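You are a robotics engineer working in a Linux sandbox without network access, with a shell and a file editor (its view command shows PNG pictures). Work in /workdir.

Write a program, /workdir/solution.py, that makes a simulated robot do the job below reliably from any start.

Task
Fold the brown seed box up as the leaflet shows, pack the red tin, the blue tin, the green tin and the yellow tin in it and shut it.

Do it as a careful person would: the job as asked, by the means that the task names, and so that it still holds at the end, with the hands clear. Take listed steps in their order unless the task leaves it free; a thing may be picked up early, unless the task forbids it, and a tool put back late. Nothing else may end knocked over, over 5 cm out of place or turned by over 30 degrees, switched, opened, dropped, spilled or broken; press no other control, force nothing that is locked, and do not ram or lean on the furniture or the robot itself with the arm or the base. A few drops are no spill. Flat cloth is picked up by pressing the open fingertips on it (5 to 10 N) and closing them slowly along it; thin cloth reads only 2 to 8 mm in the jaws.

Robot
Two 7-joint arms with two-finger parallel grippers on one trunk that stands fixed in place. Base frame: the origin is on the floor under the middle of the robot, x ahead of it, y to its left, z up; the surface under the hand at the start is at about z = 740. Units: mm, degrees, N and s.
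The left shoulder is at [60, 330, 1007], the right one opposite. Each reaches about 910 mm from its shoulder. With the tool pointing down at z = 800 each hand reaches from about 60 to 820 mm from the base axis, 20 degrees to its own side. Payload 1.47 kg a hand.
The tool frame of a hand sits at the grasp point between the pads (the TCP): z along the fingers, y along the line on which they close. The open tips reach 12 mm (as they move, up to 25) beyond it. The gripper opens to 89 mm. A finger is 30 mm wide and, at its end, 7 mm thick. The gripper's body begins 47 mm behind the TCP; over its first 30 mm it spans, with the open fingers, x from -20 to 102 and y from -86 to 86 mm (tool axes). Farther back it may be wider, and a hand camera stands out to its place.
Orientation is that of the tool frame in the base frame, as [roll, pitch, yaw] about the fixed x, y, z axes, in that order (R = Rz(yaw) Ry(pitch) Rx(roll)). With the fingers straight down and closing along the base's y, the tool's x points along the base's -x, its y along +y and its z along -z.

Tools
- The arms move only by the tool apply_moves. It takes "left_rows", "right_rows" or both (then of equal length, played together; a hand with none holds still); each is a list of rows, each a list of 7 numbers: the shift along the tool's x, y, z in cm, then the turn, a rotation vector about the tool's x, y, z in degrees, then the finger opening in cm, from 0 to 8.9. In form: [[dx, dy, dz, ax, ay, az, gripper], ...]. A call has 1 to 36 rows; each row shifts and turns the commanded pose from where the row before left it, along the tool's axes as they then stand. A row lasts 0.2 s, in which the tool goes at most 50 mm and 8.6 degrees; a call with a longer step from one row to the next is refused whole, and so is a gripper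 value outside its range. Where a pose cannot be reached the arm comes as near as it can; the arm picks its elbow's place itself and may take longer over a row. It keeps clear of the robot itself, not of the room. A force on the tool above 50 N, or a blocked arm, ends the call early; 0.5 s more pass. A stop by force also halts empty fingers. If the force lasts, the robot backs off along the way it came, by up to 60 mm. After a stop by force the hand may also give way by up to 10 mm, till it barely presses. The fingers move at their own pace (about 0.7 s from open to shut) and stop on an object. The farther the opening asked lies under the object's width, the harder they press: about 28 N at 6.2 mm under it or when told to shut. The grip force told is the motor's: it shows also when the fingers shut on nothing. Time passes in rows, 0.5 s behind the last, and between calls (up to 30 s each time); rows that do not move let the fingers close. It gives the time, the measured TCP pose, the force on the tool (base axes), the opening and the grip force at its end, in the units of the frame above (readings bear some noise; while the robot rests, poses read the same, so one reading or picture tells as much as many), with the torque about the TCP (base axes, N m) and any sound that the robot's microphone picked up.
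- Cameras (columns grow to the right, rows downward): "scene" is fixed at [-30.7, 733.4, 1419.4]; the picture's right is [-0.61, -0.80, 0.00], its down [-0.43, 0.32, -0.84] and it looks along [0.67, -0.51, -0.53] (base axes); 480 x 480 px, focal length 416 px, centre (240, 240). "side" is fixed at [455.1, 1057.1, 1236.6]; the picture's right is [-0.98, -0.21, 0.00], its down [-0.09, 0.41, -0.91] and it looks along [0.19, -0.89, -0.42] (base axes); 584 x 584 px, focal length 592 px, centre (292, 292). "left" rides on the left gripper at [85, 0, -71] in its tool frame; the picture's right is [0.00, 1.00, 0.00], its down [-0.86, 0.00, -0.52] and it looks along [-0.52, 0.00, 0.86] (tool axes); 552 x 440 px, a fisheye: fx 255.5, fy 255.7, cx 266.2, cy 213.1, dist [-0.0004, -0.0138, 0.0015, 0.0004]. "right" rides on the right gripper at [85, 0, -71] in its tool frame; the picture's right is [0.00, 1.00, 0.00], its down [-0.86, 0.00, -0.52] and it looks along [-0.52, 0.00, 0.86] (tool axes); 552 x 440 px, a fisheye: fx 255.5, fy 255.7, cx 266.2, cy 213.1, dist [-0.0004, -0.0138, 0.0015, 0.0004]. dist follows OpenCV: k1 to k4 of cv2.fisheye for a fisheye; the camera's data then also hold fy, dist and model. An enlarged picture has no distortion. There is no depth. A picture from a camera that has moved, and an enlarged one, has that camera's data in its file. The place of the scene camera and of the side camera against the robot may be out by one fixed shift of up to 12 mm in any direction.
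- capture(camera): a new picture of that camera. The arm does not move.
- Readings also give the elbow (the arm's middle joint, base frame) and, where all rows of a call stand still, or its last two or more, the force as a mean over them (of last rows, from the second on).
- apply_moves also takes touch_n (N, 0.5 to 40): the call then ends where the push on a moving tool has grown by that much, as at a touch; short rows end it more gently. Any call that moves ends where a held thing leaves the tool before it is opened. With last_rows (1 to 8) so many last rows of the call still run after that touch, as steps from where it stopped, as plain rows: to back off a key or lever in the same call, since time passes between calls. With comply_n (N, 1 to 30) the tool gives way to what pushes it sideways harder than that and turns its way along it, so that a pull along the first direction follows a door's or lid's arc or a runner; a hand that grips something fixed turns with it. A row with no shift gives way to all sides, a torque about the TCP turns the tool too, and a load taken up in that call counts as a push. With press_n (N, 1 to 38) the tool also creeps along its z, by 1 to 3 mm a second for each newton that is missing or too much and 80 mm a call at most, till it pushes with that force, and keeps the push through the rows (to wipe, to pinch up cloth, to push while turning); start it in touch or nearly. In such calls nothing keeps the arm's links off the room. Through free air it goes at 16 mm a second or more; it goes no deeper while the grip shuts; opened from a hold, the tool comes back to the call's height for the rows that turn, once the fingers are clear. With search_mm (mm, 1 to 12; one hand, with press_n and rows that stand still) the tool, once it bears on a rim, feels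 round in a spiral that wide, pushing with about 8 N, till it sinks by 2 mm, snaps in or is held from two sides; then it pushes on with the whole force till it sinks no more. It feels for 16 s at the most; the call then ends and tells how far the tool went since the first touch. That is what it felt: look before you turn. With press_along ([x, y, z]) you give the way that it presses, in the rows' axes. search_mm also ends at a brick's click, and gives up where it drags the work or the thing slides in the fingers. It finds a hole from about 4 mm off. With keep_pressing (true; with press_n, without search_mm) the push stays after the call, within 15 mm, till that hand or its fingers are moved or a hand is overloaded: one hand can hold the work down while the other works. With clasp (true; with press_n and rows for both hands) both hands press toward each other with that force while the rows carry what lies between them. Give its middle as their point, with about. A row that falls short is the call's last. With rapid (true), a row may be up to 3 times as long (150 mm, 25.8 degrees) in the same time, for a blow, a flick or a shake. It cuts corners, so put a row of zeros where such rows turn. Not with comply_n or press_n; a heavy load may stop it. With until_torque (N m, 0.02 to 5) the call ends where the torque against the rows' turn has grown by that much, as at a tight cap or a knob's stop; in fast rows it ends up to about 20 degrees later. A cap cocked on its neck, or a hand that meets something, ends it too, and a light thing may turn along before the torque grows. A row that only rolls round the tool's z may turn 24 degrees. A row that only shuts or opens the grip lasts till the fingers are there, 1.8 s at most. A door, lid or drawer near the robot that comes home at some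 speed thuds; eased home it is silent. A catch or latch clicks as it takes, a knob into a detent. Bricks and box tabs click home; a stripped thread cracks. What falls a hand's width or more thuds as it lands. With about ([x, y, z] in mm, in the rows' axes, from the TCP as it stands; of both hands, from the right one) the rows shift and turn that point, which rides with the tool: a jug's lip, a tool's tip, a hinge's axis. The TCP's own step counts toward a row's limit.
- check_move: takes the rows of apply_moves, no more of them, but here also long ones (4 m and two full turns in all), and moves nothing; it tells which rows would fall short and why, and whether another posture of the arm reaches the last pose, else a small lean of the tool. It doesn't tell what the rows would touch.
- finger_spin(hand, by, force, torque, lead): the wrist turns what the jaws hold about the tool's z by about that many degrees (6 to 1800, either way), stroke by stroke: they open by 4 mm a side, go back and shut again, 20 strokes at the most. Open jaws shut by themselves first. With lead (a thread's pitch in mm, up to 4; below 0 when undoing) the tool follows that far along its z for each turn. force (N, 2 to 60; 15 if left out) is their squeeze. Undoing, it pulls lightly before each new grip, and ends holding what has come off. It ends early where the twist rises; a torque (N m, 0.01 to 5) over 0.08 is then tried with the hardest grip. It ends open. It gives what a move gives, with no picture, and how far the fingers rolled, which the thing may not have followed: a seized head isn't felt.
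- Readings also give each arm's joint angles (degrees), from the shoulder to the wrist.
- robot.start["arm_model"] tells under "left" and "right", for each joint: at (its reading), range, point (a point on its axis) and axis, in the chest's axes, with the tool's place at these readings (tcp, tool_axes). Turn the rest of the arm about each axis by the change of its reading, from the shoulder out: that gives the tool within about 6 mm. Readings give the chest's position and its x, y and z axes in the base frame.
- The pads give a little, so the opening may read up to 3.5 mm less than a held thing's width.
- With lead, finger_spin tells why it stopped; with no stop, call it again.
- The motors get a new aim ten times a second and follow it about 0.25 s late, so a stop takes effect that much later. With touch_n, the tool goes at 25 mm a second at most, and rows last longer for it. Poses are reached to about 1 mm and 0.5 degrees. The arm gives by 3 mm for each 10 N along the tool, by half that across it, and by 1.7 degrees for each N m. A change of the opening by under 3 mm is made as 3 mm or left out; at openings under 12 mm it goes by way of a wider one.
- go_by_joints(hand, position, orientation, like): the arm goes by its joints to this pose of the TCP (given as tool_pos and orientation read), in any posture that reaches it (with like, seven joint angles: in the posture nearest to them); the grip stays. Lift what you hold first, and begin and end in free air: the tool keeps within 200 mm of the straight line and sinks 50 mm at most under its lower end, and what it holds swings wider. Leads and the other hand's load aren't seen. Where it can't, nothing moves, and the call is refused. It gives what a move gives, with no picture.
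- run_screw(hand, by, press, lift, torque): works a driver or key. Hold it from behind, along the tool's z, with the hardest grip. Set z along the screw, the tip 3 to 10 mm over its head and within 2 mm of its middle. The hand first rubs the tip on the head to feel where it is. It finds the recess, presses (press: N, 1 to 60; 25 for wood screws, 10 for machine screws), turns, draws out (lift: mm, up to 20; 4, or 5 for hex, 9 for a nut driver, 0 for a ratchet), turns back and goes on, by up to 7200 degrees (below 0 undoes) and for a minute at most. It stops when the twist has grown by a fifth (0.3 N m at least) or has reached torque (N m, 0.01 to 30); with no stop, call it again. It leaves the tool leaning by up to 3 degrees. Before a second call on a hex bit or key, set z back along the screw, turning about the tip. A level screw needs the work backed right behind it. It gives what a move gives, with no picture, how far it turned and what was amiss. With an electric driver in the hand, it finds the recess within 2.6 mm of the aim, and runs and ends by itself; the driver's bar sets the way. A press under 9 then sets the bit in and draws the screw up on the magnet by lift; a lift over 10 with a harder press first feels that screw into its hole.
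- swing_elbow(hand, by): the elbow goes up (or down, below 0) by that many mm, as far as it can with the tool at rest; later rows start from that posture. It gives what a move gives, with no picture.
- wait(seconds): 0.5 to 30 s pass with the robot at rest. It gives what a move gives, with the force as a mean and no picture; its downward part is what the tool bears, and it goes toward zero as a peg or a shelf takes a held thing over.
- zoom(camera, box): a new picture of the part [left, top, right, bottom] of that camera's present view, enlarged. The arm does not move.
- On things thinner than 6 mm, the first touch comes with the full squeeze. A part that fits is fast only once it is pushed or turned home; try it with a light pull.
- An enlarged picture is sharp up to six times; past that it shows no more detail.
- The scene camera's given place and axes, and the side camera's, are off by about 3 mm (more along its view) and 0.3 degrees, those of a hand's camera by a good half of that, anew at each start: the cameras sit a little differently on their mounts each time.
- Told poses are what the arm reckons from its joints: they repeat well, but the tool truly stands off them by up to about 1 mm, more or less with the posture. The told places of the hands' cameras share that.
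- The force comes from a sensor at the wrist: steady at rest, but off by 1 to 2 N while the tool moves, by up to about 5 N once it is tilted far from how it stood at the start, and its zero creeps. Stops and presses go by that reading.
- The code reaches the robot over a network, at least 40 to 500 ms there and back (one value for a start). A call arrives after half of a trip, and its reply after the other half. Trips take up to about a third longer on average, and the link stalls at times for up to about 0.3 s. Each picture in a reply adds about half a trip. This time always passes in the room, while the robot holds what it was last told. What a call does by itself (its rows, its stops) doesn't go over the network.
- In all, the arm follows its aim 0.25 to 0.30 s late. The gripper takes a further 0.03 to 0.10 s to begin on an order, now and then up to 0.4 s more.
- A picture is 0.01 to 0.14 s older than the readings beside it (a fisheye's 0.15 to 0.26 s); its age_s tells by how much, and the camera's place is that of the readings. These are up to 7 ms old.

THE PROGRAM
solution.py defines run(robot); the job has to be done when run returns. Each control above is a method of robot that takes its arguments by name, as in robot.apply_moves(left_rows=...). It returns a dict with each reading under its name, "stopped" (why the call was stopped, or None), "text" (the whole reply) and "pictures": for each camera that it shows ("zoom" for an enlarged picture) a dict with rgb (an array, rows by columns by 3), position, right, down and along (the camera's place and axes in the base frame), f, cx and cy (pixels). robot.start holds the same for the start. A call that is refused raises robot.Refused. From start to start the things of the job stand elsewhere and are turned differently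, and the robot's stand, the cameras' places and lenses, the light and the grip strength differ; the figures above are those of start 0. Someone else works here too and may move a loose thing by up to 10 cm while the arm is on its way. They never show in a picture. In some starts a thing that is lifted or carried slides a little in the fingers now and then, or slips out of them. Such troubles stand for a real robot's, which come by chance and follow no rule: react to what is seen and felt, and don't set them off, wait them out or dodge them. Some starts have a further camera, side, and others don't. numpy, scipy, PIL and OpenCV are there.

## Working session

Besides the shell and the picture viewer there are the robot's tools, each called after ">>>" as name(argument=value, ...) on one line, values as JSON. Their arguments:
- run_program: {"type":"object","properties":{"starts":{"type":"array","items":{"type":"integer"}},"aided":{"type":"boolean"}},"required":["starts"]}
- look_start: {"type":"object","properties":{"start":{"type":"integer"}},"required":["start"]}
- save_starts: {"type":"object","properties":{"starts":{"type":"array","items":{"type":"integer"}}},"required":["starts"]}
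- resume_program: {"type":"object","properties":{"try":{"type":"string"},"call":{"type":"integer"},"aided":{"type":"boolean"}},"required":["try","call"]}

Start 0 reads:
time: 0.0
left_tool_pos: [453.2, 94.2, 1026.9]
left_orientation: [180.0, 0.0, -180.0]
left_wrist_force: [0.0, 0.0, 0.0]
left_torque: [0.0, 0.0, 0.0]
left_width: 88.7
left_gripper_force: 0.0
left_joint angles: [28.6, -3.9, 2.3, 111.4, 0.2, 72.5, -149.1]
left_elbow: [87.0, 313.1, 1303.2]
right_tool_pos: [374.6, -272.3, 1082.7]
right_orientation: [-180.0, 0.1, 179.9]
right_wrist_force: [0.0, 0.0, 0.0]
right_torque: [0.0, 0.0, 0.0]
right_width: 88.7
right_gripper_force: 0.1
right_joint angles: [73.1, -46.4, -40.0, 124.5, -27.9, 93.8, -138.9]
right_elbow: [39.0, -516.1, 1238.1]
chest position: [-0.1, -0.1, 1007.1]
chest axes: [[1.0, 0.0004, 0.0], [-0.0004, 1.0, 0.0], [0.0, 0.0, 1.0]]
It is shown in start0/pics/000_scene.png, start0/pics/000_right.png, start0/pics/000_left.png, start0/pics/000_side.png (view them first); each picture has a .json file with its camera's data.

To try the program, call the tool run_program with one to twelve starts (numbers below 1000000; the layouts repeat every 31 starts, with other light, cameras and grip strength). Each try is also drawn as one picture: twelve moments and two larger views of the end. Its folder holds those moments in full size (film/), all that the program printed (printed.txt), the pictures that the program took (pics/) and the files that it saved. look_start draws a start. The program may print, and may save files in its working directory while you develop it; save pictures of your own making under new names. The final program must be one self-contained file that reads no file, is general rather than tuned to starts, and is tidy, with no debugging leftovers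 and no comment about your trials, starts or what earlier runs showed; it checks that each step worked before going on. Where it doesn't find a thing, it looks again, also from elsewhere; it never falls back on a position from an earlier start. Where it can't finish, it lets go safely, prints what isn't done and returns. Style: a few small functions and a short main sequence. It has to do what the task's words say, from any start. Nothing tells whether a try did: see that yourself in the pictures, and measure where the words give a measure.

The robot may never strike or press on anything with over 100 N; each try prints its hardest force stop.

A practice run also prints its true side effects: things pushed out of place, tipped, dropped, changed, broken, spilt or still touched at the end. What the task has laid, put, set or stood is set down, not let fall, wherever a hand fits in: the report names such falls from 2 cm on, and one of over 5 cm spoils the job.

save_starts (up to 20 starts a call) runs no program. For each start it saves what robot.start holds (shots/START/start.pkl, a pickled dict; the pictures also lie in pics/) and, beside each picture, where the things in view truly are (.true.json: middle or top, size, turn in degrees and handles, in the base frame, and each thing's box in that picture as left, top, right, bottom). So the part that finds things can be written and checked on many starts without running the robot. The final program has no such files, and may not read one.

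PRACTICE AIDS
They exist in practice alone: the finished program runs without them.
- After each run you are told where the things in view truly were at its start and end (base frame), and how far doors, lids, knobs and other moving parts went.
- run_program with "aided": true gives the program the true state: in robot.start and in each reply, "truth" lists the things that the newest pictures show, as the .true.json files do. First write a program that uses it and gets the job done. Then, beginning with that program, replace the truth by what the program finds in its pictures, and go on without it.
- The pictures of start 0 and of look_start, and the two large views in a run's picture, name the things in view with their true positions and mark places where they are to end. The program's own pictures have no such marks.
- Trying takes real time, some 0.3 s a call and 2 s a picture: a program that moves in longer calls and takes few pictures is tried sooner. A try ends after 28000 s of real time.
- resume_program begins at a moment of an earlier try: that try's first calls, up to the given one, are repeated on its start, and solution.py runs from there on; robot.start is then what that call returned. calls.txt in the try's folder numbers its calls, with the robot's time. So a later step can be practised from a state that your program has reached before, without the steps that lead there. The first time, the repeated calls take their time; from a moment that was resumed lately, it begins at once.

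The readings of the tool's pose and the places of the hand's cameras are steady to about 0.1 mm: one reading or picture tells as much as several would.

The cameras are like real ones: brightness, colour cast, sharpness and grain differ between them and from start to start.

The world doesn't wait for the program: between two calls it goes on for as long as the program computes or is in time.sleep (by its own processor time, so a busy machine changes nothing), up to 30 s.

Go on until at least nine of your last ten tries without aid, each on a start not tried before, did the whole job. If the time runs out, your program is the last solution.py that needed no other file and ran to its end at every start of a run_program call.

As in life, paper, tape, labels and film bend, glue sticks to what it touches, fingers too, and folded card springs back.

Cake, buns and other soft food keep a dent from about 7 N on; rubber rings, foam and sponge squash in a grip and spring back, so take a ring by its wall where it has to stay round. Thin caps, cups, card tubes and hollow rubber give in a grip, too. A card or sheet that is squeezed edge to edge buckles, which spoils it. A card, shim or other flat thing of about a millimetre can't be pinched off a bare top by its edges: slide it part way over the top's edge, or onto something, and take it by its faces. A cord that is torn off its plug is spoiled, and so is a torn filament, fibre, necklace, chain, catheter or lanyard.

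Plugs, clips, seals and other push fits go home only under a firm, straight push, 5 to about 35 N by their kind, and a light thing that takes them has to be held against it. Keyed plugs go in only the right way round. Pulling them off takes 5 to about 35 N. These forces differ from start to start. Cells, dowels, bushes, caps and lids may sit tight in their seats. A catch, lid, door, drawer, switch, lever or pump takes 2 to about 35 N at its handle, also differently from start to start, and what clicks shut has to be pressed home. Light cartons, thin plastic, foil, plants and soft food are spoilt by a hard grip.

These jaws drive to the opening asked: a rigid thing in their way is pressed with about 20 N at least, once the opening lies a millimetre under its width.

```bash
cd /workdir && ls -laR . | head -50 && cat start0/pics/*.json && nproc && free -g && python3 -c "import numpy, scipy, cv2, PIL; print(numpy.__version__, scipy.__version__, cv2.__version__, PIL.__version__)"; pip list 2>/dev/null | head -80
```

```text
.:
total 16
drwxr-xr-x  4 agent agent 4096 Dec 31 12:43 .
drwxr-xr-x 22 root  root  4096 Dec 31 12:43 ..
drwxr-xr-x  2 agent agent 4096 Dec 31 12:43 pics
drwxr-xr-x  3 agent agent 4096 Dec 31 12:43 start0

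./pics:
total 8
drwxr-xr-x 2 agent agent 4096 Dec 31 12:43 .
drwxr-xr-x 4 agent agent 4096 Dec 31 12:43 ..

./start0:
total 12
drwxr-xr-x 3 agent agent 4096 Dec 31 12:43 .
drwxr-xr-x 4 agent agent 4096 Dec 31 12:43 ..
drwxr-xr-x 2 agent agent 4096 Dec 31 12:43 pics

./start0/pics:
total 1524
drwxr-xr-x 2 agent agent   4096 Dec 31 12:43 .
drwxr-xr-x 3 agent agent   4096 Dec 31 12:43 ..
-rw-r--r-- 1 agent agent    269 Jan  1  1970 000_left.json
-rw-r--r-- 1 agent agent 300345 Jan  1  1970 000_left.png
-rw-r--r-- 1 agent agent    270 Jan  1  1970 000_right.json
-rw-r--r-- 1 agent agent 353355 Jan  1  1970 000_right.png
-rw-r--r-- 1 agent agent    192 Jan  1  1970 000_scene.json
-rw-r--r-- 1 agent agent 358485 Jan  1  1970 000_scene.png
-rw-r--r-- 1 agent agent    197 Jan  1  1970 000_side.json
-rw-r--r-- 1 agent agent 516001 Jan  1  1970 000_side.png
{"position": [368.6, 93.8, 1096.8], "right": [-0.0005, 1.0, 0.001], "down": [0.8561, -0.0001, 0.5168], "along": [0.5168, 0.0012, -0.8561], "f": 255.5, "cx": 266.2, "cy": 213.1, "fy": 255.7, "dist": [-0.0004, -0.0138, 0.0015, 0.0004], "model": "fisheye", "age_s": 0.215}{"position": [289.3, -272.5, 1153.1], "right": [0.0016, 1.0, -0.0], "down": [0.8553, -0.0013, 0.5181], "along": [0.5181, -0.0009, -0.8553], "f": 255.5, "cx": 266.2, "cy": 213.1, "fy": 255.7, "dist": [-0.0004, -0.0138, 0.0015, 0.0004], "model": "fisheye", "age_s": 0.194}{"position": [-30.7, 733.4, 1419.4], "right": [-0.6058, -0.7956, 0.0], "down": [-0.4254, 0.324, -0.845], "along": [0.6723, -0.512, -0.5347], "f": 415.9, "cx": 240.0, "cy": 240.0, "age_s": 0.1}{"position": [455.1, 1057.1, 1236.6], "right": [-0.9774, -0.2116, 0.0], "down": [-0.0882, 0.4076, -0.9089], "along": [0.1923, -0.8883, -0.417], "f": 592.3, "cx": 292.0, "cy": 292.0, "age_s": 0.101}2
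               total        used        free      shared  buff/cache   available
Mem:               3           0           3           0           0           3
Swap:              0           0           0
2.3.5 1.16.1 4.12.0 12.3.0
```

View /workdir/start0/pics/000_scene.png

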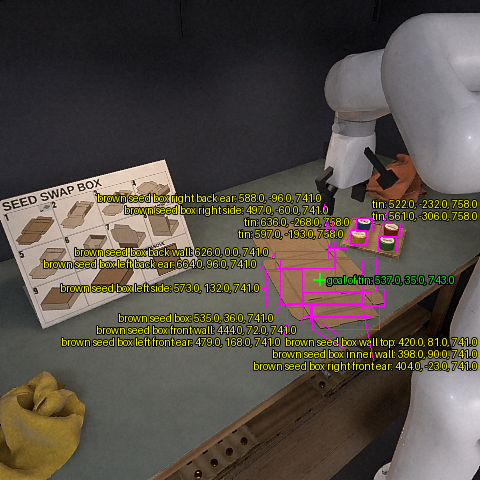

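View /workdir/start0/pics/000_right.png

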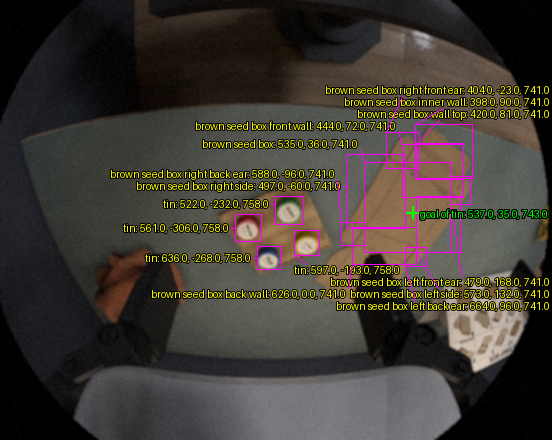

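View /workdir/start0/pics/000_left.png

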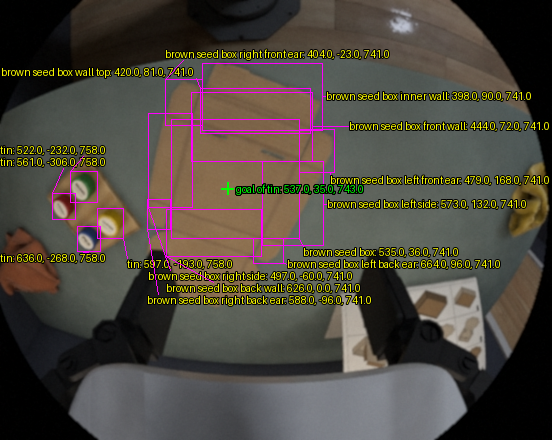

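View /workdir/start0/pics/000_side.png

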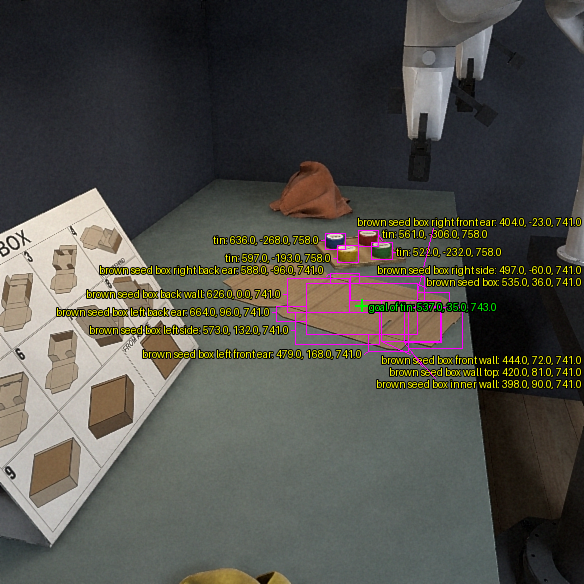

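>>> save_starts(starts=[0,1,2,3,4,5,6,7,8,9,10,11,12,13,14,15,16,17,18,19])

```text
shots/0: start.pkl, pics/000_scene.true.json, pics/000_right.true.json, pics/000_left.true.json, pics/000_side.true.json
shots/1: start.pkl, pics/000_scene.true.json, pics/000_right.true.json, pics/000_left.true.json, pics/000_side.true.json
shots/2: start.pkl, pics/000_scene.true.json, pics/000_right.true.json, pics/000_left.true.json, pics/000_side.true.json
shots/3: start.pkl, pics/000_scene.true.json, pics/000_right.true.json, pics/000_left.true.json, pics/000_side.true.json
shots/4: start.pkl, pics/000_scene.true.json, pics/000_right.true.json, pics/000_left.true.json, pics/000_side.true.json
shots/5: start.pkl, pics/000_scene.true.json, pics/000_right.true.json, pics/000_left.true.json, pics/000_side.true.json
shots/6: start.pkl, pics/000_scene.true.json, pics/000_right.true.json, pics/000_left.true.json, pics/000_side.true.json
shots/7: start.pkl, pics/000_scene.true.json, pics/000_right.true.json, pics/000_left.true.json, pics/000_side.true.json
shots/8: start.pkl, pics/000_scene.true.json, pics/000_right.true.json, pics/000_left.true.json, pics/000_side.true.json
shots/9: start.pkl, pics/000_scene.true.json, pics/000_right.true.json, pics/000_left.true.json, pics/000_side.true.json
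shots/10: start.pkl, pics/000_scene.true.json, pics/000_right.true.json, pics/000_left.true.json, pics/000_side.true.json
shots/11: start.pkl, pics/000_scene.true.json, pics/000_right.true.json, pics/000_left.true.json, pics/000_side.true.json
shots/12: start.pkl, pics/000_scene.true.json, pics/000_right.true.json, pics/000_left.true.json, pics/000_side.true.json
shots/13: start.pkl, pics/000_scene.true.json, pics/000_right.true.json, pics/000_left.true.json, pics/000_side.true.json
shots/14: start.pkl, pics/000_scene.true.json, pics/000_right.true.json, pics/000_left.true.json, pics/000_side.true.json
shots/15: start.pkl, pics/000_scene.true.json, pics/000_right.true.json, pics/000_left.true.json, pics/000_side.true.json
shots/16: start.pkl, pics/000_scene.true.json, pics/000_right.true.json, pics/000_left.true.json, pics/000_side.true.json
shots/17: start.pkl, pics/000_scene.true.json, pics/000_right.true.json, pics/000_left.true.json, pics/000_side.true.json
shots/18: start.pkl, pics/000_scene.true.json, pics/000_right.true.json, pics/000_left.true.json, pics/000_side.true.json
shots/19: start.pkl, pics/000_scene.true.json, pics/000_right.true.json, pics/000_left.true.json, pics/000_side.true.json
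```

```bash
cd /workdir && ls; ls -R shots | head -40
```

```text
pics
shots
start0
shots:
0
1
10
11
12
13
14
15
16
17
18
19
2
3
4
5
6
7
8
9

shots/0:
pics
start.pkl

shots/0/pics:
000_left.json
000_left.png
000_left.true.json
000_right.json
000_right.png
000_right.true.json
000_scene.json
000_scene.png
000_scene.true.json
000_side.json
000_side.png
000_side.true.json
```

>>> save_starts(starts=[20,21,22,23,24,25,26,27,28,29,30])

```text
shots/20: start.pkl, pics/000_scene.true.json, pics/000_right.true.json, pics/000_left.true.json, pics/000_side.true.json
shots/21: start.pkl, pics/000_scene.true.json, pics/000_right.true.json, pics/000_left.true.json, pics/000_side.true.json
shots/22: start.pkl, pics/000_scene.true.json, pics/000_right.true.json, pics/000_left.true.json, pics/000_side.true.json
shots/23: start.pkl, pics/000_scene.true.json, pics/000_right.true.json, pics/000_left.true.json, pics/000_side.true.json
shots/24: start.pkl, pics/000_scene.true.json, pics/000_right.true.json, pics/000_left.true.json, pics/000_side.true.json
shots/25: start.pkl, pics/000_scene.true.json, pics/000_right.true.json, pics/000_left.true.json, pics/000_side.true.json
shots/26: start.pkl, pics/000_scene.true.json, pics/000_right.true.json, pics/000_left.true.json, pics/000_side.true.json
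shots/27: start.pkl, pics/000_scene.true.json, pics/000_right.true.json, pics/000_left.true.json, pics/000_side.true.json
shots/28: start.pkl, pics/000_scene.true.json, pics/000_right.true.json, pics/000_left.true.json, pics/000_side.true.json
shots/29: start.pkl, pics/000_scene.true.json, pics/000_right.true.json, pics/000_left.true.json, pics/000_side.true.json
shots/30: start.pkl, pics/000_scene.true.json, pics/000_right.true.json, pics/000_left.true.json, pics/000_side.true.json
```

```bash
cd /workdir && cat shots/0/pics/000_scene.true.json; echo; python3 -c "
import pickle
s=pickle.load(open('shots/0/start.pkl','rb'))
for k,v in s.items():
    if k=='pictures':
        for c,p in v.items(): print(c,{a:(b if a!='rgb' else b.shape) for a,b in p.items()})
    else: print(k,repr(v))
"
```

```text
{"time_s": 0.0, "things": [{"name": "brown seed box", "centre": [535.0, 36.0, 741.0], "size": [163.0, 153.0, 3.0], "yaw": -111.0, "tilt": 0, "foot_top_z": [740.0, 743.0], "box": [280, 259, 362, 304]}, {"name": "tin", "centre": [561.0, -306.0, 758.0], "size": [47.0, 47.0, 25.0], "yaw": 15.0, "tilt": 0, "foot_top_z": [746.0, 771.0], "box": [383, 223, 400, 237]}, {"name": "brown seed box inside", "top": [537.0, 35.0, 743.0], "size": [136.0, 116.0], "yaw": -111.0}, {"name": "tin", "centre": [636.0, -268.0, 758.0], "size": [47.0, 47.0, 25.0], "yaw": 24.0, "tilt": 0, "foot_top_z": [746.0, 771.0], "box": [356, 218, 372, 231]}, {"name": "tin", "centre": [522.0, -232.0, 758.0], "size": [47.0, 47.0, 25.0], "yaw": 33.0, "tilt": 0, "foot_top_z": [746.0, 771.0], "box": [378, 236, 396, 251]}, {"name": "tin", "centre": [597.0, -193.0, 758.0], "size": [47.0, 47.0, 25.0], "yaw": 42.0, "tilt": 0, "foot_top_z": [746.0, 771.0], "box": [350, 230, 366, 244]}, {"name": "brown seed box front wall",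 "centre": [444.0, 72.0, 741.0], "moves": "turns", "axis": [0.37, 0.93, 0.0], "pivot": [464.0, 64.0, 741.0], "now": -0.0, "shut_open": [90.0, 0.0], "box": [303, 292, 371, 316]}, {"name": "brown seed box wall top", "centre": [420.0, 81.0, 741.0], "moves": "turns", "axis": [0.37, 0.93, 0.0], "pivot": [424.0, 79.0, 741.0], "now": -0.0, "shut_open": [90.0, 0.0], "box": [311, 303, 371, 317]}, {"name": "brown seed box inner wall", "centre": [398.0, 90.0, 741.0], "handles": [[385.0, 95.0, 741.0]], "moves": "turns", "axis": [0.37, 0.93, 0.0], "pivot": [417.0, 82.0, 741.0], "now": 0.0, "shut_open": [90.0, 0.0], "box": [312, 305, 379, 329]}, {"name": "brown seed box left front ear", "centre": [479.0, 168.0, 741.0], "handles": [[457.0, 168.0, 741.0]], "moves": "turns", "axis": [0.37, 0.93, 0.0], "pivot": [505.0, 159.0, 741.0], "now": -0.0, "shut_open": [90.0, 0.0], "box": [287, 303, 310, 321]}, {"name": "brown seed box left side", "centre": [573.0, 132.0, 741.0], "moves": "turns", "axis": [0.93, -0.37, 0.0], "pivot": [565.0, 112.0, 741.0], "now": 0.0, "shut_open": [90.0, 0.0], "box": [266, 269, 302, 307]}, {"name": "brown seed box right front ear", "centre": [404.0, -23.0, 741.0], "handles": [[386.0, -12.0, 741.0]], "moves": "turns", "axis": [0.37, 0.93, 0.0], "pivot": [429.0, -34.0, 741.0], "now": -0.0, "shut_open": [90.0, 0.0], "box": [362, 289, 384, 306]}, {"name": "brown seed box right side", "centre": [497.0, -60.0, 741.0], "moves": "turns", "axis": [-0.93, 0.37, 0.0], "pivot": [505.0, -40.0, 741.0], "now": 0.0, "shut_open": [90.0, 0.0], "box": [335, 257, 376, 291]}, {"name": "brown seed box back wall", "centre": [626.0, 0.0, 741.0], "moves": "turns", "axis": [-0.37, -0.93, 0.0], "pivot": [606.0, 8.0, 741.0], "now": -0.0, "shut_open": [90.0, 0.0], "box": [275, 251, 334, 268]},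 {"name": "brown seed box left back ear", "centre": [664.0, 96.0, 741.0], "handles": [[677.0, 81.0, 741.0]], "moves": "turns", "axis": [-0.37, -0.93, 0.0], "pivot": [641.0, 105.0, 741.0], "now": 0.0, "shut_open": [90.0, 0.0], "box": [263, 259, 280, 271]}, {"name": "brown seed box right back ear", "centre": [588.0, -96.0, 741.0], "handles": [[607.0, -99.0, 741.0]], "moves": "turns", "axis": [-0.37, -0.93, 0.0], "pivot": [565.0, -88.0, 741.0], "now": 0.0, "shut_open": [90.0, 0.0], "box": [328, 248, 347, 259]}]}
stopped None
text 'time: 0.0\nleft_tool_pos: [453.2, 94.2, 1026.9]\nleft_orientation: [180.0, 0.0, -180.0]\nleft_wrist_force: [0.0, 0.0, 0.0]\nleft_torque: [0.0, 0.0, 0.0]\nleft_width: 88.7\nleft_gripper_force: 0.0\nleft_joint angles: [28.6, -3.9, 2.3, 111.4, 0.2, 72.5, -149.1]\nleft_elbow: [87.0, 313.1, 1303.2]\nright_tool_pos: [374.6, -272.3, 1082.7]\nright_orientation: [-180.0, 0.1, 179.9]\nright_wrist_force: [0.0, 0.0, 0.0]\nright_torque: [0.0, 0.0, 0.0]\nright_width: 88.7\nright_gripper_force: 0.1\nright_joint angles: [73.1, -46.4, -40.0, 124.5, -27.9, 93.8, -138.9]\nright_elbow: [39.0, -516.1, 1238.1]\nchest position: [-0.1, -0.1, 1007.1]\nchest axes: [[1.0, 0.0004, 0.0], [-0.0004, 1.0, 0.0], [0.0, 0.0, 1.0]]'
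time 0.0
left_tool_pos [453.2, 94.2, 1026.9]
left_orientation [180.0, 0.0, -180.0]
left_wrist_force [0.0, 0.0, 0.0]
left_torque [0.0, 0.0, 0.0]
left_width 88.7
left_gripper_force 0.0
left_joint angles [28.6, -3.9, 2.3, 111.4, 0.2, 72.5, -149.1]
left_elbow [87.0, 313.1, 1303.2]
right_tool_pos [374.6, -272.3, 1082.7]
right_orientation [-180.0, 0.1, 179.9]
right_wrist_force [0.0, 0.0, 0.0]
right_torque [0.0, 0.0, 0.0]
right_width 88.7
right_gripper_force 0.1
right_joint angles [73.1, -46.4, -40.0, 124.5, -27.9, 93.8, -138.9]
right_elbow [39.0, -516.1, 1238.1]
chest position [-0.1, -0.1, 1007.1]
chest axes [[1.0, 0.0004, 0.0], [-0.0004, 1.0, 0.0], [0.0, 0.0, 1.0]]
scene {'position': array([ -30.7,  733.4, 1419.4]), 'right': array([-0.6058, -0.7956,  0.    ]), 'down': array([-0.4254,  0.324 , -0.845 ]), 'along': array([ 0.6723, -0.512 , -0.5347]), 'f': 415.9, 'cx': 240.0, 'cy': 240.0, 'age_s': 0.1, 'rgb': (480, 480, 3)}
right {'position': array([ 289.3, -272.5, 1153.1]), 'right': array([ 0.0016,  1.    , -0.    ]), 'down': array([ 0.8553, -0.0013,  0.5181]), 'along': array([ 0.5181, -0.0009, -0.8553]), 'f': 255.5, 'cx': 266.2, 'cy': 213.1, 'fy': 255.7, 'dist': array([-0.0004, -0.0138,  0.0015,  0.0004]), 'model': 'fisheye', 'age_s': 0.194, 'rgb': (440, 552, 3)}
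left {'position': array([ 368.6,   93.8, 1096.8]), 'right': array([-5.e-04,  1.e+00,  1.e-03]), 'down': array([ 8.561e-01, -1.000e-04,  5.168e-01]), 'along': array([ 0.5168,  0.0012, -0.8561]), 'f': 255.5, 'cx': 266.2, 'cy': 213.1, 'fy': 255.7, 'dist': array([-0.0004, -0.0138,  0.0015,  0.0004]), 'model': 'fisheye', 'age_s': 0.215, 'rgb': (440, 552, 3)}
side {'position': array([ 455.1, 1057.1, 1236.6]), 'right': array([-0.9774, -0.2116,  0.    ]), 'down': array([-0.0882,  0.4076, -0.9089]), 'along': array([ 0.1923, -0.8883, -0.417 ]), 'f': 592.3, 'cx': 292.0, 'cy': 292.0, 'age_s': 0.101, 'rgb': (584, 584, 3)}
arm_model {'left': {'at': [28.62, -3.86, 2.3, 111.38, 0.16, 72.49, -149.11], 'range': [[-175.0, 175.0], [-116.0, 118.0], [-175.0, 175.0], [-3.0, 181.0], [-175.0, 175.0], [-95.0, 178.0], [-175.0, 175.0]], 'point': [[60.0, 330.0, 0.0], [60.0, 330.0, 0.0], [42.7, 339.5, 292.3], [87.6, 312.5, 295.9], [387.9, 132.8, 266.7], [387.9, 132.8, 266.7], [453.1, 93.8, 169.7]], 'axis': [[0.0, 0.0, -1.0], [0.479, 0.8778, 0.0], [0.0591, -0.0323, -0.9977], [0.5137, 0.8579, 0.0027], [-0.8186, 0.4892, 0.301], [0.513, 0.8584, 0.0001], [0.0, -0.0001, 1.0]], 'slides': [False, False, False, False, False, False, False], 'tcp': [453.1, 93.9, 19.9], 'tool_axes': [[-1.0, -0.0003, 0.0], [-0.0003, 1.0, 0.0001], [0.0, 0.0001, -1.0]]}, 'right': {'at': [73.09, -46.4, -40.01, 124.53, -27.9, 93.75, -138.87], 'range': [[-175.0, 175.0], [-116.0, 118.0], [-175.0, 175.0], [-3.0, 181.0], [-175.0, 175.0], [-95.0, 178.0], [-175.0, 175.0]], 'point': [[60.0, -330.0, 0.0], [60.0, -330.0, 0.0], [-1.7, -533.0, 202.1], [38.7, -516.3, 231.2], [316.8, -322.2, 322.2], [316.8, -322.2, 322.2], [374.2, -272.4, 225.3]], 'axis': [[0.0, 0.0, 1.0], [-0.9568, 0.2908, 0.0], [-0.2106, -0.6928, 0.6897], [-0.6039, 0.6469, 0.4655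], [0.7527, 0.6551, 0.0661], [-0.6564, 0.7544, -0.0016], [0.0015, -0.0008, -1.0]], 'slides': [False, False, False, False, False, False, False], 'tcp': [374.5, -272.5, 75.5], 'tool_axes': [[-1.0, 0.0017, -0.0015], [0.0017, 1.0, -0.0008], [0.0015, -0.0008, -1.0]]}}
```

```bash
cd /workdir && mkdir -p dev view && cat > dev/summ.py <<'E'
import json,pickle,glob,numpy as np
from PIL import Image
ims=[]
for s in range(31):
    th={}
    tins=[]
    for c in ['scene','left','right','side']:
        try: t=json.load(open(f'shots/{s}/pics/000_{c}.true.json'))
        except: continue
        for x in t['things']:
            if x['name']=='tin':
                if x['centre'] not in [a['centre'] for a in tins]: tins.append(x)
            else: th[x['name']]=x
    st=pickle.load(open(f'shots/{s}/start.pkl','rb'))
    b=th['brown seed box']
    print(s,b['centre'],b['size'],b['yaw'],th['brown seed box inside']['size'],'tins',[a['centre'] for a in tins],tins[0]['size'],list(st['pictures']), st['left_tool_pos'],st['right_tool_pos'],st['chest position'])
    if s in(0,1,2): print([k for k in th])
    ims.append(st['pictures'])
for c in ['scene','left','right']:
  for k in range(3):
    sub=ims[k*12:(k+1)*12]
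    W=Image.new('RGB',(4*480,3*420))
    for i,p in enumerate(sub):
        im=Image.fromarray(p[c]['rgb']); im.thumbnail((480,420))
        W.paste(im,((i%4)*480,(i//4)*420))
    W.save(f'view/all_{c}_{k}.png')
E
python3 dev/summ.py
```

```text
0 [535.0, 36.0, 741.0] [163.0, 153.0, 3.0] -111.0 [136.0, 116.0] tins [[561.0, -306.0, 758.0], [636.0, -268.0, 758.0], [522.0, -232.0, 758.0], [597.0, -193.0, 758.0]] [47.0, 47.0, 25.0] ['scene', 'right', 'left', 'side'] [453.2, 94.2, 1026.9] [374.6, -272.3, 1082.7] [-0.1, -0.1, 1007.1]
['brown seed box', 'brown seed box inside', 'brown seed box front wall', 'brown seed box wall top', 'brown seed box inner wall', 'brown seed box left front ear', 'brown seed box left side', 'brown seed box right front ear', 'brown seed box right side', 'brown seed box back wall', 'brown seed box left back ear', 'brown seed box right back ear']
1 [600.0, 191.0, 741.0] [163.0, 153.0, 3.0] -1.0 [136.0, 116.0] tins [[589.0, -186.0, 758.0], [669.0, -161.0, 758.0], [564.0, -106.0, 758.0], [644.0, -81.0, 758.0]] [47.0, 47.0, 25.0] ['scene', 'right', 'left', 'side'] [419.5, 196.3, 1047.1] [446.3, -224.2, 979.0] [-0.0, -0.0, 1007.0]
['brown seed box', 'brown seed box inside', 'tin board', 'brown seed box left side', 'brown seed box left back ear', 'brown seed box left front ear', 'brown seed box back wall', 'brown seed box front wall', 'brown seed box left lid wing', 'brown seed box wall top', 'brown seed box inner wall', 'brown seed box lid']
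2 [625.0, 218.0, 741.0] [163.0, 153.0, 3.0] 43.0 [136.0, 116.0] tins [[577.0, -107.0, 758.0], [542.0, -184.0, 758.0], [653.0, -142.0, 758.0], [618.0, -219.0, 758.0]] [47.0, 47.0, 25.0] ['scene', 'right', 'left', 'side'] [509.5, 167.7, 979.7] [455.8, -241.2, 1008.0] [-0.0, 0.0, 1006.8]
['brown seed box', 'brown seed box inside', 'brown seed box left side', 'brown seed box left back ear', 'brown seed box back wall', 'brown seed box left front ear', 'brown seed box left lid wing', 'brown seed box front wall', 'brown seed box lid', 'tin board', 'brown seed box wall top', 'brown seed box inner wall']
3 [503.0, 223.0, 741.0] [163.0, 153.0, 3.0] 4.0 [136.0, 116.0] tins [[447.0, -123.0, 758.0], [466.0, -205.0, 758.0], [529.0, -104.0, 758.0], [548.0, -186.0, 758.0]] [47.0, 47.0, 25.0] ['scene', 'right', 'left', 'side'] [421.0, 192.8, 1058.2] [367.5, -135.1, 1083.3] [-0.1, 0.2, 1007.0]
4 [585.0, 126.0, 741.0] [163.0, 153.0, 3.0] 42.0 [136.0, 116.0] tins [[645.0, -122.0, 758.0], [565.0, -97.0, 758.0], [620.0, -202.0, 758.0], [540.0, -177.0, 758.0]] [47.0, 47.0, 25.0] ['scene', 'right', 'left', 'side'] [362.6, 147.1, 1079.6] [480.1, -268.7, 1023.3] [-0.1, 0.2, 1007.0]
5 [570.0, 182.0, 741.0] [163.0, 153.0, 3.0] -119.0 [136.0, 116.0] tins [[673.0, -154.0, 758.0], [619.0, -90.0, 758.0], [609.0, -209.0, 758.0], [555.0, -144.0, 758.0]] [47.0, 47.0, 25.0] ['scene', 'right', 'left', 'side'] [412.5, 208.9, 1077.8] [449.6, -226.8, 989.0] [0.2, -0.2, 1007.0]
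6 [491.0, 103.0, 741.0] [163.0, 153.0, 3.0] -22.0 [136.0, 116.0] tins [[575.0, -160.0, 758.0], [496.0, -130.0, 758.0], [544.0, -239.0, 758.0], [466.0, -209.0, 758.0]] [47.0, 47.0, 25.0] ['scene', 'right', 'left', 'side'] [446.3, 122.4, 996.4] [386.2, -254.8, 1083.6] [0.0, -0.1, 1007.0]
7 [578.0, 188.0, 741.0] [163.0, 153.0, 3.0] -105.0 [136.0, 116.0] tins [[461.0, -127.0, 758.0], [542.0, -148.0, 758.0], [482.0, -46.0, 758.0], [563.0, -66.0, 758.0]] [47.0, 47.0, 25.0] ['scene', 'right', 'left', 'side'] [396.2, 239.1, 1073.2] [429.5, -172.2, 1022.3] [-0.0, -0.1, 1007.1]
8 [520.0, 216.0, 741.0] [163.0, 153.0, 3.0] -23.0 [136.0, 116.0] tins [[605.0, -65.0, 758.0], [581.0, -146.0, 758.0], [685.0, -89.0, 758.0], [662.0, -170.0, 758.0]] [47.0, 47.0, 25.0] ['scene', 'right', 'left', 'side'] [411.5, 211.0, 1082.5] [446.2, -123.4, 1023.4] [0.1, -0.0, 1006.9]
9 [562.0, 114.0, 741.0] [163.0, 153.0, 3.0] -112.0 [136.0, 116.0] tins [[501.0, -318.0, 758.0], [585.0, -327.0, 758.0], [511.0, -234.0, 758.0], [594.0, -244.0, 758.0]] [47.0, 47.0, 25.0] ['scene', 'right', 'left', 'side'] [455.4, 82.1, 989.9] [381.7, -261.4, 1083.7] [-0.1, -0.0, 1007.1]
10 [537.0, 45.0, 741.0] [163.0, 153.0, 3.0] -114.0 [136.0, 116.0] tins [[488.0, -303.0, 758.0], [572.0, -302.0, 758.0], [488.0, -219.0, 758.0], [572.0, -218.0, 758.0]] [47.0, 47.0, 25.0] ['scene', 'right', 'left', 'side'] [389.9, 35.7, 1069.1] [476.6, -428.4, 1023.8] [0.0, -0.1, 1007.2]
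11 [633.0, 199.0, 741.0] [163.0, 153.0, 3.0] 14.0 [136.0, 116.0] tins [[702.0, -55.0, 758.0], [620.0, -72.0, 758.0], [719.0, -138.0, 758.0], [637.0, -154.0, 758.0]] [47.0, 47.0, 25.0] ['scene', 'right', 'left', 'side'] [430.1, 170.7, 1073.9] [504.8, -231.4, 981.7] [0.0, 0.0, 1007.0]
12 [548.0, 170.0, 741.0] [163.0, 153.0, 3.0] -119.0 [136.0, 116.0] tins [[595.0, -184.0, 758.0], [661.0, -132.0, 758.0], [543.0, -117.0, 758.0], [609.0, -66.0, 758.0]] [47.0, 47.0, 25.0] ['scene', 'right', 'left', 'side'] [420.6, 193.4, 1062.8] [428.1, -176.6, 1076.7] [-0.1, -0.2, 1007.0]
13 [635.0, 262.0, 741.0] [163.0, 153.0, 3.0] -6.0 [136.0, 116.0] tins [[581.0, -5.0, 758.0], [528.0, -70.0, 758.0], [647.0, -58.0, 758.0], [594.0, -123.0, 758.0]] [47.0, 47.0, 25.0] ['scene', 'right', 'left', 'side'] [405.4, 222.1, 1033.2] [366.3, -138.6, 1076.0] [-0.0, -0.1, 1007.0]
14 [494.0, 145.0, 741.0] [163.0, 153.0, 3.0] -6.0 [136.0, 116.0] tins [[584.0, -164.0, 758.0], [574.0, -80.0, 758.0], [500.0, -173.0, 758.0], [490.0, -90.0, 758.0]] [47.0, 47.0, 25.0] ['scene', 'right', 'left', 'side'] [439.9, 144.0, 1015.1] [427.6, -176.9, 1065.8] [-0.1, -0.1, 1007.0]
15 [479.0, 218.0, 741.0] [163.0, 153.0, 3.0] 27.0 [136.0, 116.0] tins [[540.0, -190.0, 758.0], [588.0, -260.0, 758.0], [610.0, -143.0, 758.0], [657.0, -213.0, 758.0]] [47.0, 47.0, 25.0] ['scene', 'right', 'left', 'side'] [423.1, 186.9, 1015.6] [605.1, -222.9, 976.8] [0.0, 0.1, 1007.0]
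16 [580.0, 276.0, 741.0] [163.0, 153.0, 3.0] -159.0 [136.0, 116.0] tins [[630.0, -100.0, 758.0], [546.0, -92.0, 758.0], [622.0, -183.0, 758.0], [538.0, -176.0, 758.0]] [47.0, 47.0, 25.0] ['scene', 'right', 'left', 'side'] [422.0, 190.1, 1077.4] [432.0, -165.4, 1040.2] [0.1, -0.0, 1007.1]
17 [579.0, 242.0, 741.0] [163.0, 153.0, 3.0] -106.0 [136.0, 116.0] tins [[429.0, -125.0, 758.0], [510.0, -148.0, 758.0], [452.0, -44.0, 758.0], [533.0, -68.0, 758.0]] [47.0, 47.0, 25.0] ['scene', 'right', 'left', 'side'] [478.9, 183.6, 980.2] [414.0, -206.4, 1027.7] [-0.1, 0.1, 1007.0]
18 [543.0, 171.0, 741.0] [163.0, 153.0, 3.0] -94.0 [136.0, 116.0] tins [[543.0, -95.0, 758.0], [573.0, -174.0, 758.0], [622.0, -66.0, 758.0], [651.0, -144.0, 758.0]] [47.0, 47.0, 25.0] ['scene', 'right', 'left', 'side'] [424.1, 185.0, 1074.0] [428.1, -174.5, 1007.9] [0.3, 0.1, 1007.0]
19 [652.0, 199.0, 741.0] [163.0, 153.0, 3.0] -12.0 [136.0, 116.0] tins [[576.0, -93.0, 758.0], [493.0, -100.0, 758.0], [583.0, -177.0, 758.0], [500.0, -184.0, 758.0]] [47.0, 47.0, 25.0] ['scene', 'right', 'left', 'side'] [433.6, 162.1, 1055.9] [425.9, -181.0, 1008.9] [0.1, 0.1, 1007.1]
20 [535.0, 92.0, 741.0] [163.0, 153.0, 3.0] -130.0 [136.0, 116.0] tins [[511.0, -155.0, 758.0], [434.0, -190.0, 758.0], [545.0, -232.0, 758.0], [469.0, -266.0, 758.0]] [47.0, 47.0, 25.0] ['scene', 'right', 'left', 'side'] [436.0, 155.1, 1050.6] [552.1, -290.8, 1008.8] [0.2, 0.2, 1007.1]
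21 [607.0, 182.0, 741.0] [163.0, 153.0, 3.0] 28.0 [136.0, 116.0] tins [[670.0, -238.0, 758.0], [642.0, -159.0, 758.0], [591.0, -266.0, 758.0], [563.0, -187.0, 758.0]] [47.0, 47.0, 25.0] ['scene', 'right', 'left', 'side'] [427.2, 179.4, 1039.2] [419.6, -195.6, 1012.0] [-0.0, -0.1, 1007.1]
22 [590.0, 229.0, 741.0] [163.0, 153.0, 3.0] -87.0 [136.0, 116.0] tins [[547.0, -204.0, 758.0], [607.0, -145.0, 758.0], [488.0, -143.0, 758.0], [549.0, -85.0, 758.0]] [47.0, 47.0, 25.0] ['scene', 'right', 'left', 'side'] [411.2, 212.7, 1082.4] [434.2, -160.2, 1051.5] [-0.0, -0.0, 1007.0]
23 [590.0, 189.0, 741.0] [163.0, 153.0, 3.0] -8.0 [136.0, 116.0] tins [[597.0, -99.0, 758.0], [518.0, -129.0, 758.0], [626.0, -178.0, 758.0], [547.0, -207.0, 758.0]] [47.0, 47.0, 25.0] ['scene', 'right', 'left', 'side'] [424.8, 183.5, 1047.4] [435.5, -154.1, 1006.0] [-0.0, -0.0, 1007.1]
24 [602.0, 269.0, 741.0] [163.0, 153.0, 3.0] 3.0 [136.0, 116.0] tins [[642.0, -146.0, 758.0], [724.0, -128.0, 758.0], [624.0, -64.0, 758.0], [706.0, -45.0, 758.0]] [47.0, 47.0, 25.0] ['scene', 'right', 'left', 'side'] [441.5, 276.6, 992.7] [426.0, -181.7, 1031.8] [-0.1, -0.0, 1007.1]
25 [520.0, 141.0, 741.0] [163.0, 153.0, 3.0] -5.0 [136.0, 116.0] tins [[440.0, -237.0, 758.0], [524.0, -234.0, 758.0], [438.0, -153.0, 758.0], [522.0, -151.0, 758.0]] [47.0, 47.0, 25.0] ['scene', 'right', 'left', 'side'] [448.0, 115.5, 1033.1] [410.8, -213.2, 1082.8] [-0.1, 0.0, 1007.1]
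26 [620.0, 179.0, 741.0] [163.0, 153.0, 3.0] 15.0 [136.0, 116.0] tins [[461.0, -109.0, 758.0], [540.0, -136.0, 758.0], [488.0, -29.0, 758.0], [568.0, -57.0, 758.0]] [47.0, 47.0, 25.0] ['scene', 'right', 'left', 'side'] [446.5, 238.0, 1009.3] [440.7, -138.9, 1065.9] [0.1, 0.1, 1007.1]
27 [593.0, 133.0, 741.0] [163.0, 153.0, 3.0] -32.0 [136.0, 116.0] tins [[611.0, -92.0, 758.0], [531.0, -118.0, 758.0], [636.0, -172.0, 758.0], [556.0, -198.0, 758.0]] [47.0, 47.0, 25.0] ['scene', 'right', 'left', 'side'] [377.3, 103.4, 1073.7] [392.4, -245.1, 1079.8] [0.1, 0.1, 1007.1]
28 [596.0, 137.0, 741.0] [163.0, 153.0, 3.0] -78.0 [136.0, 116.0] tins [[644.0, -185.0, 758.0], [647.0, -101.0, 758.0], [561.0, -182.0, 758.0], [563.0, -99.0, 758.0]] [47.0, 47.0, 25.0] ['scene', 'right', 'left', 'side'] [480.4, 233.3, 1012.3] [431.8, -164.2, 1003.8] [0.1, 0.0, 1006.8]
29 [637.0, 185.0, 741.0] [163.0, 153.0, 3.0] 22.0 [136.0, 116.0] tins [[620.0, -110.0, 758.0], [557.0, -165.0, 758.0], [676.0, -173.0, 758.0], [613.0, -228.0, 758.0]] [47.0, 47.0, 25.0] ['scene', 'right', 'left', 'side'] [422.5, 189.8, 1068.1] [425.3, -182.0, 1025.0] [0.0, -0.0, 1007.0]
30 [528.0, 259.0, 741.0] [163.0, 153.0, 3.0] 14.0 [136.0, 116.0] tins [[572.0, -153.0, 758.0], [513.0, -93.0, 758.0], [512.0, -212.0, 758.0], [453.0, -152.0, 758.0]] [47.0, 47.0, 25.0] ['scene', 'right', 'left', 'side'] [430.3, 171.1, 1044.5] [430.6, -169.4, 1036.4] [-0.0, 0.2, 1006.9]
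```

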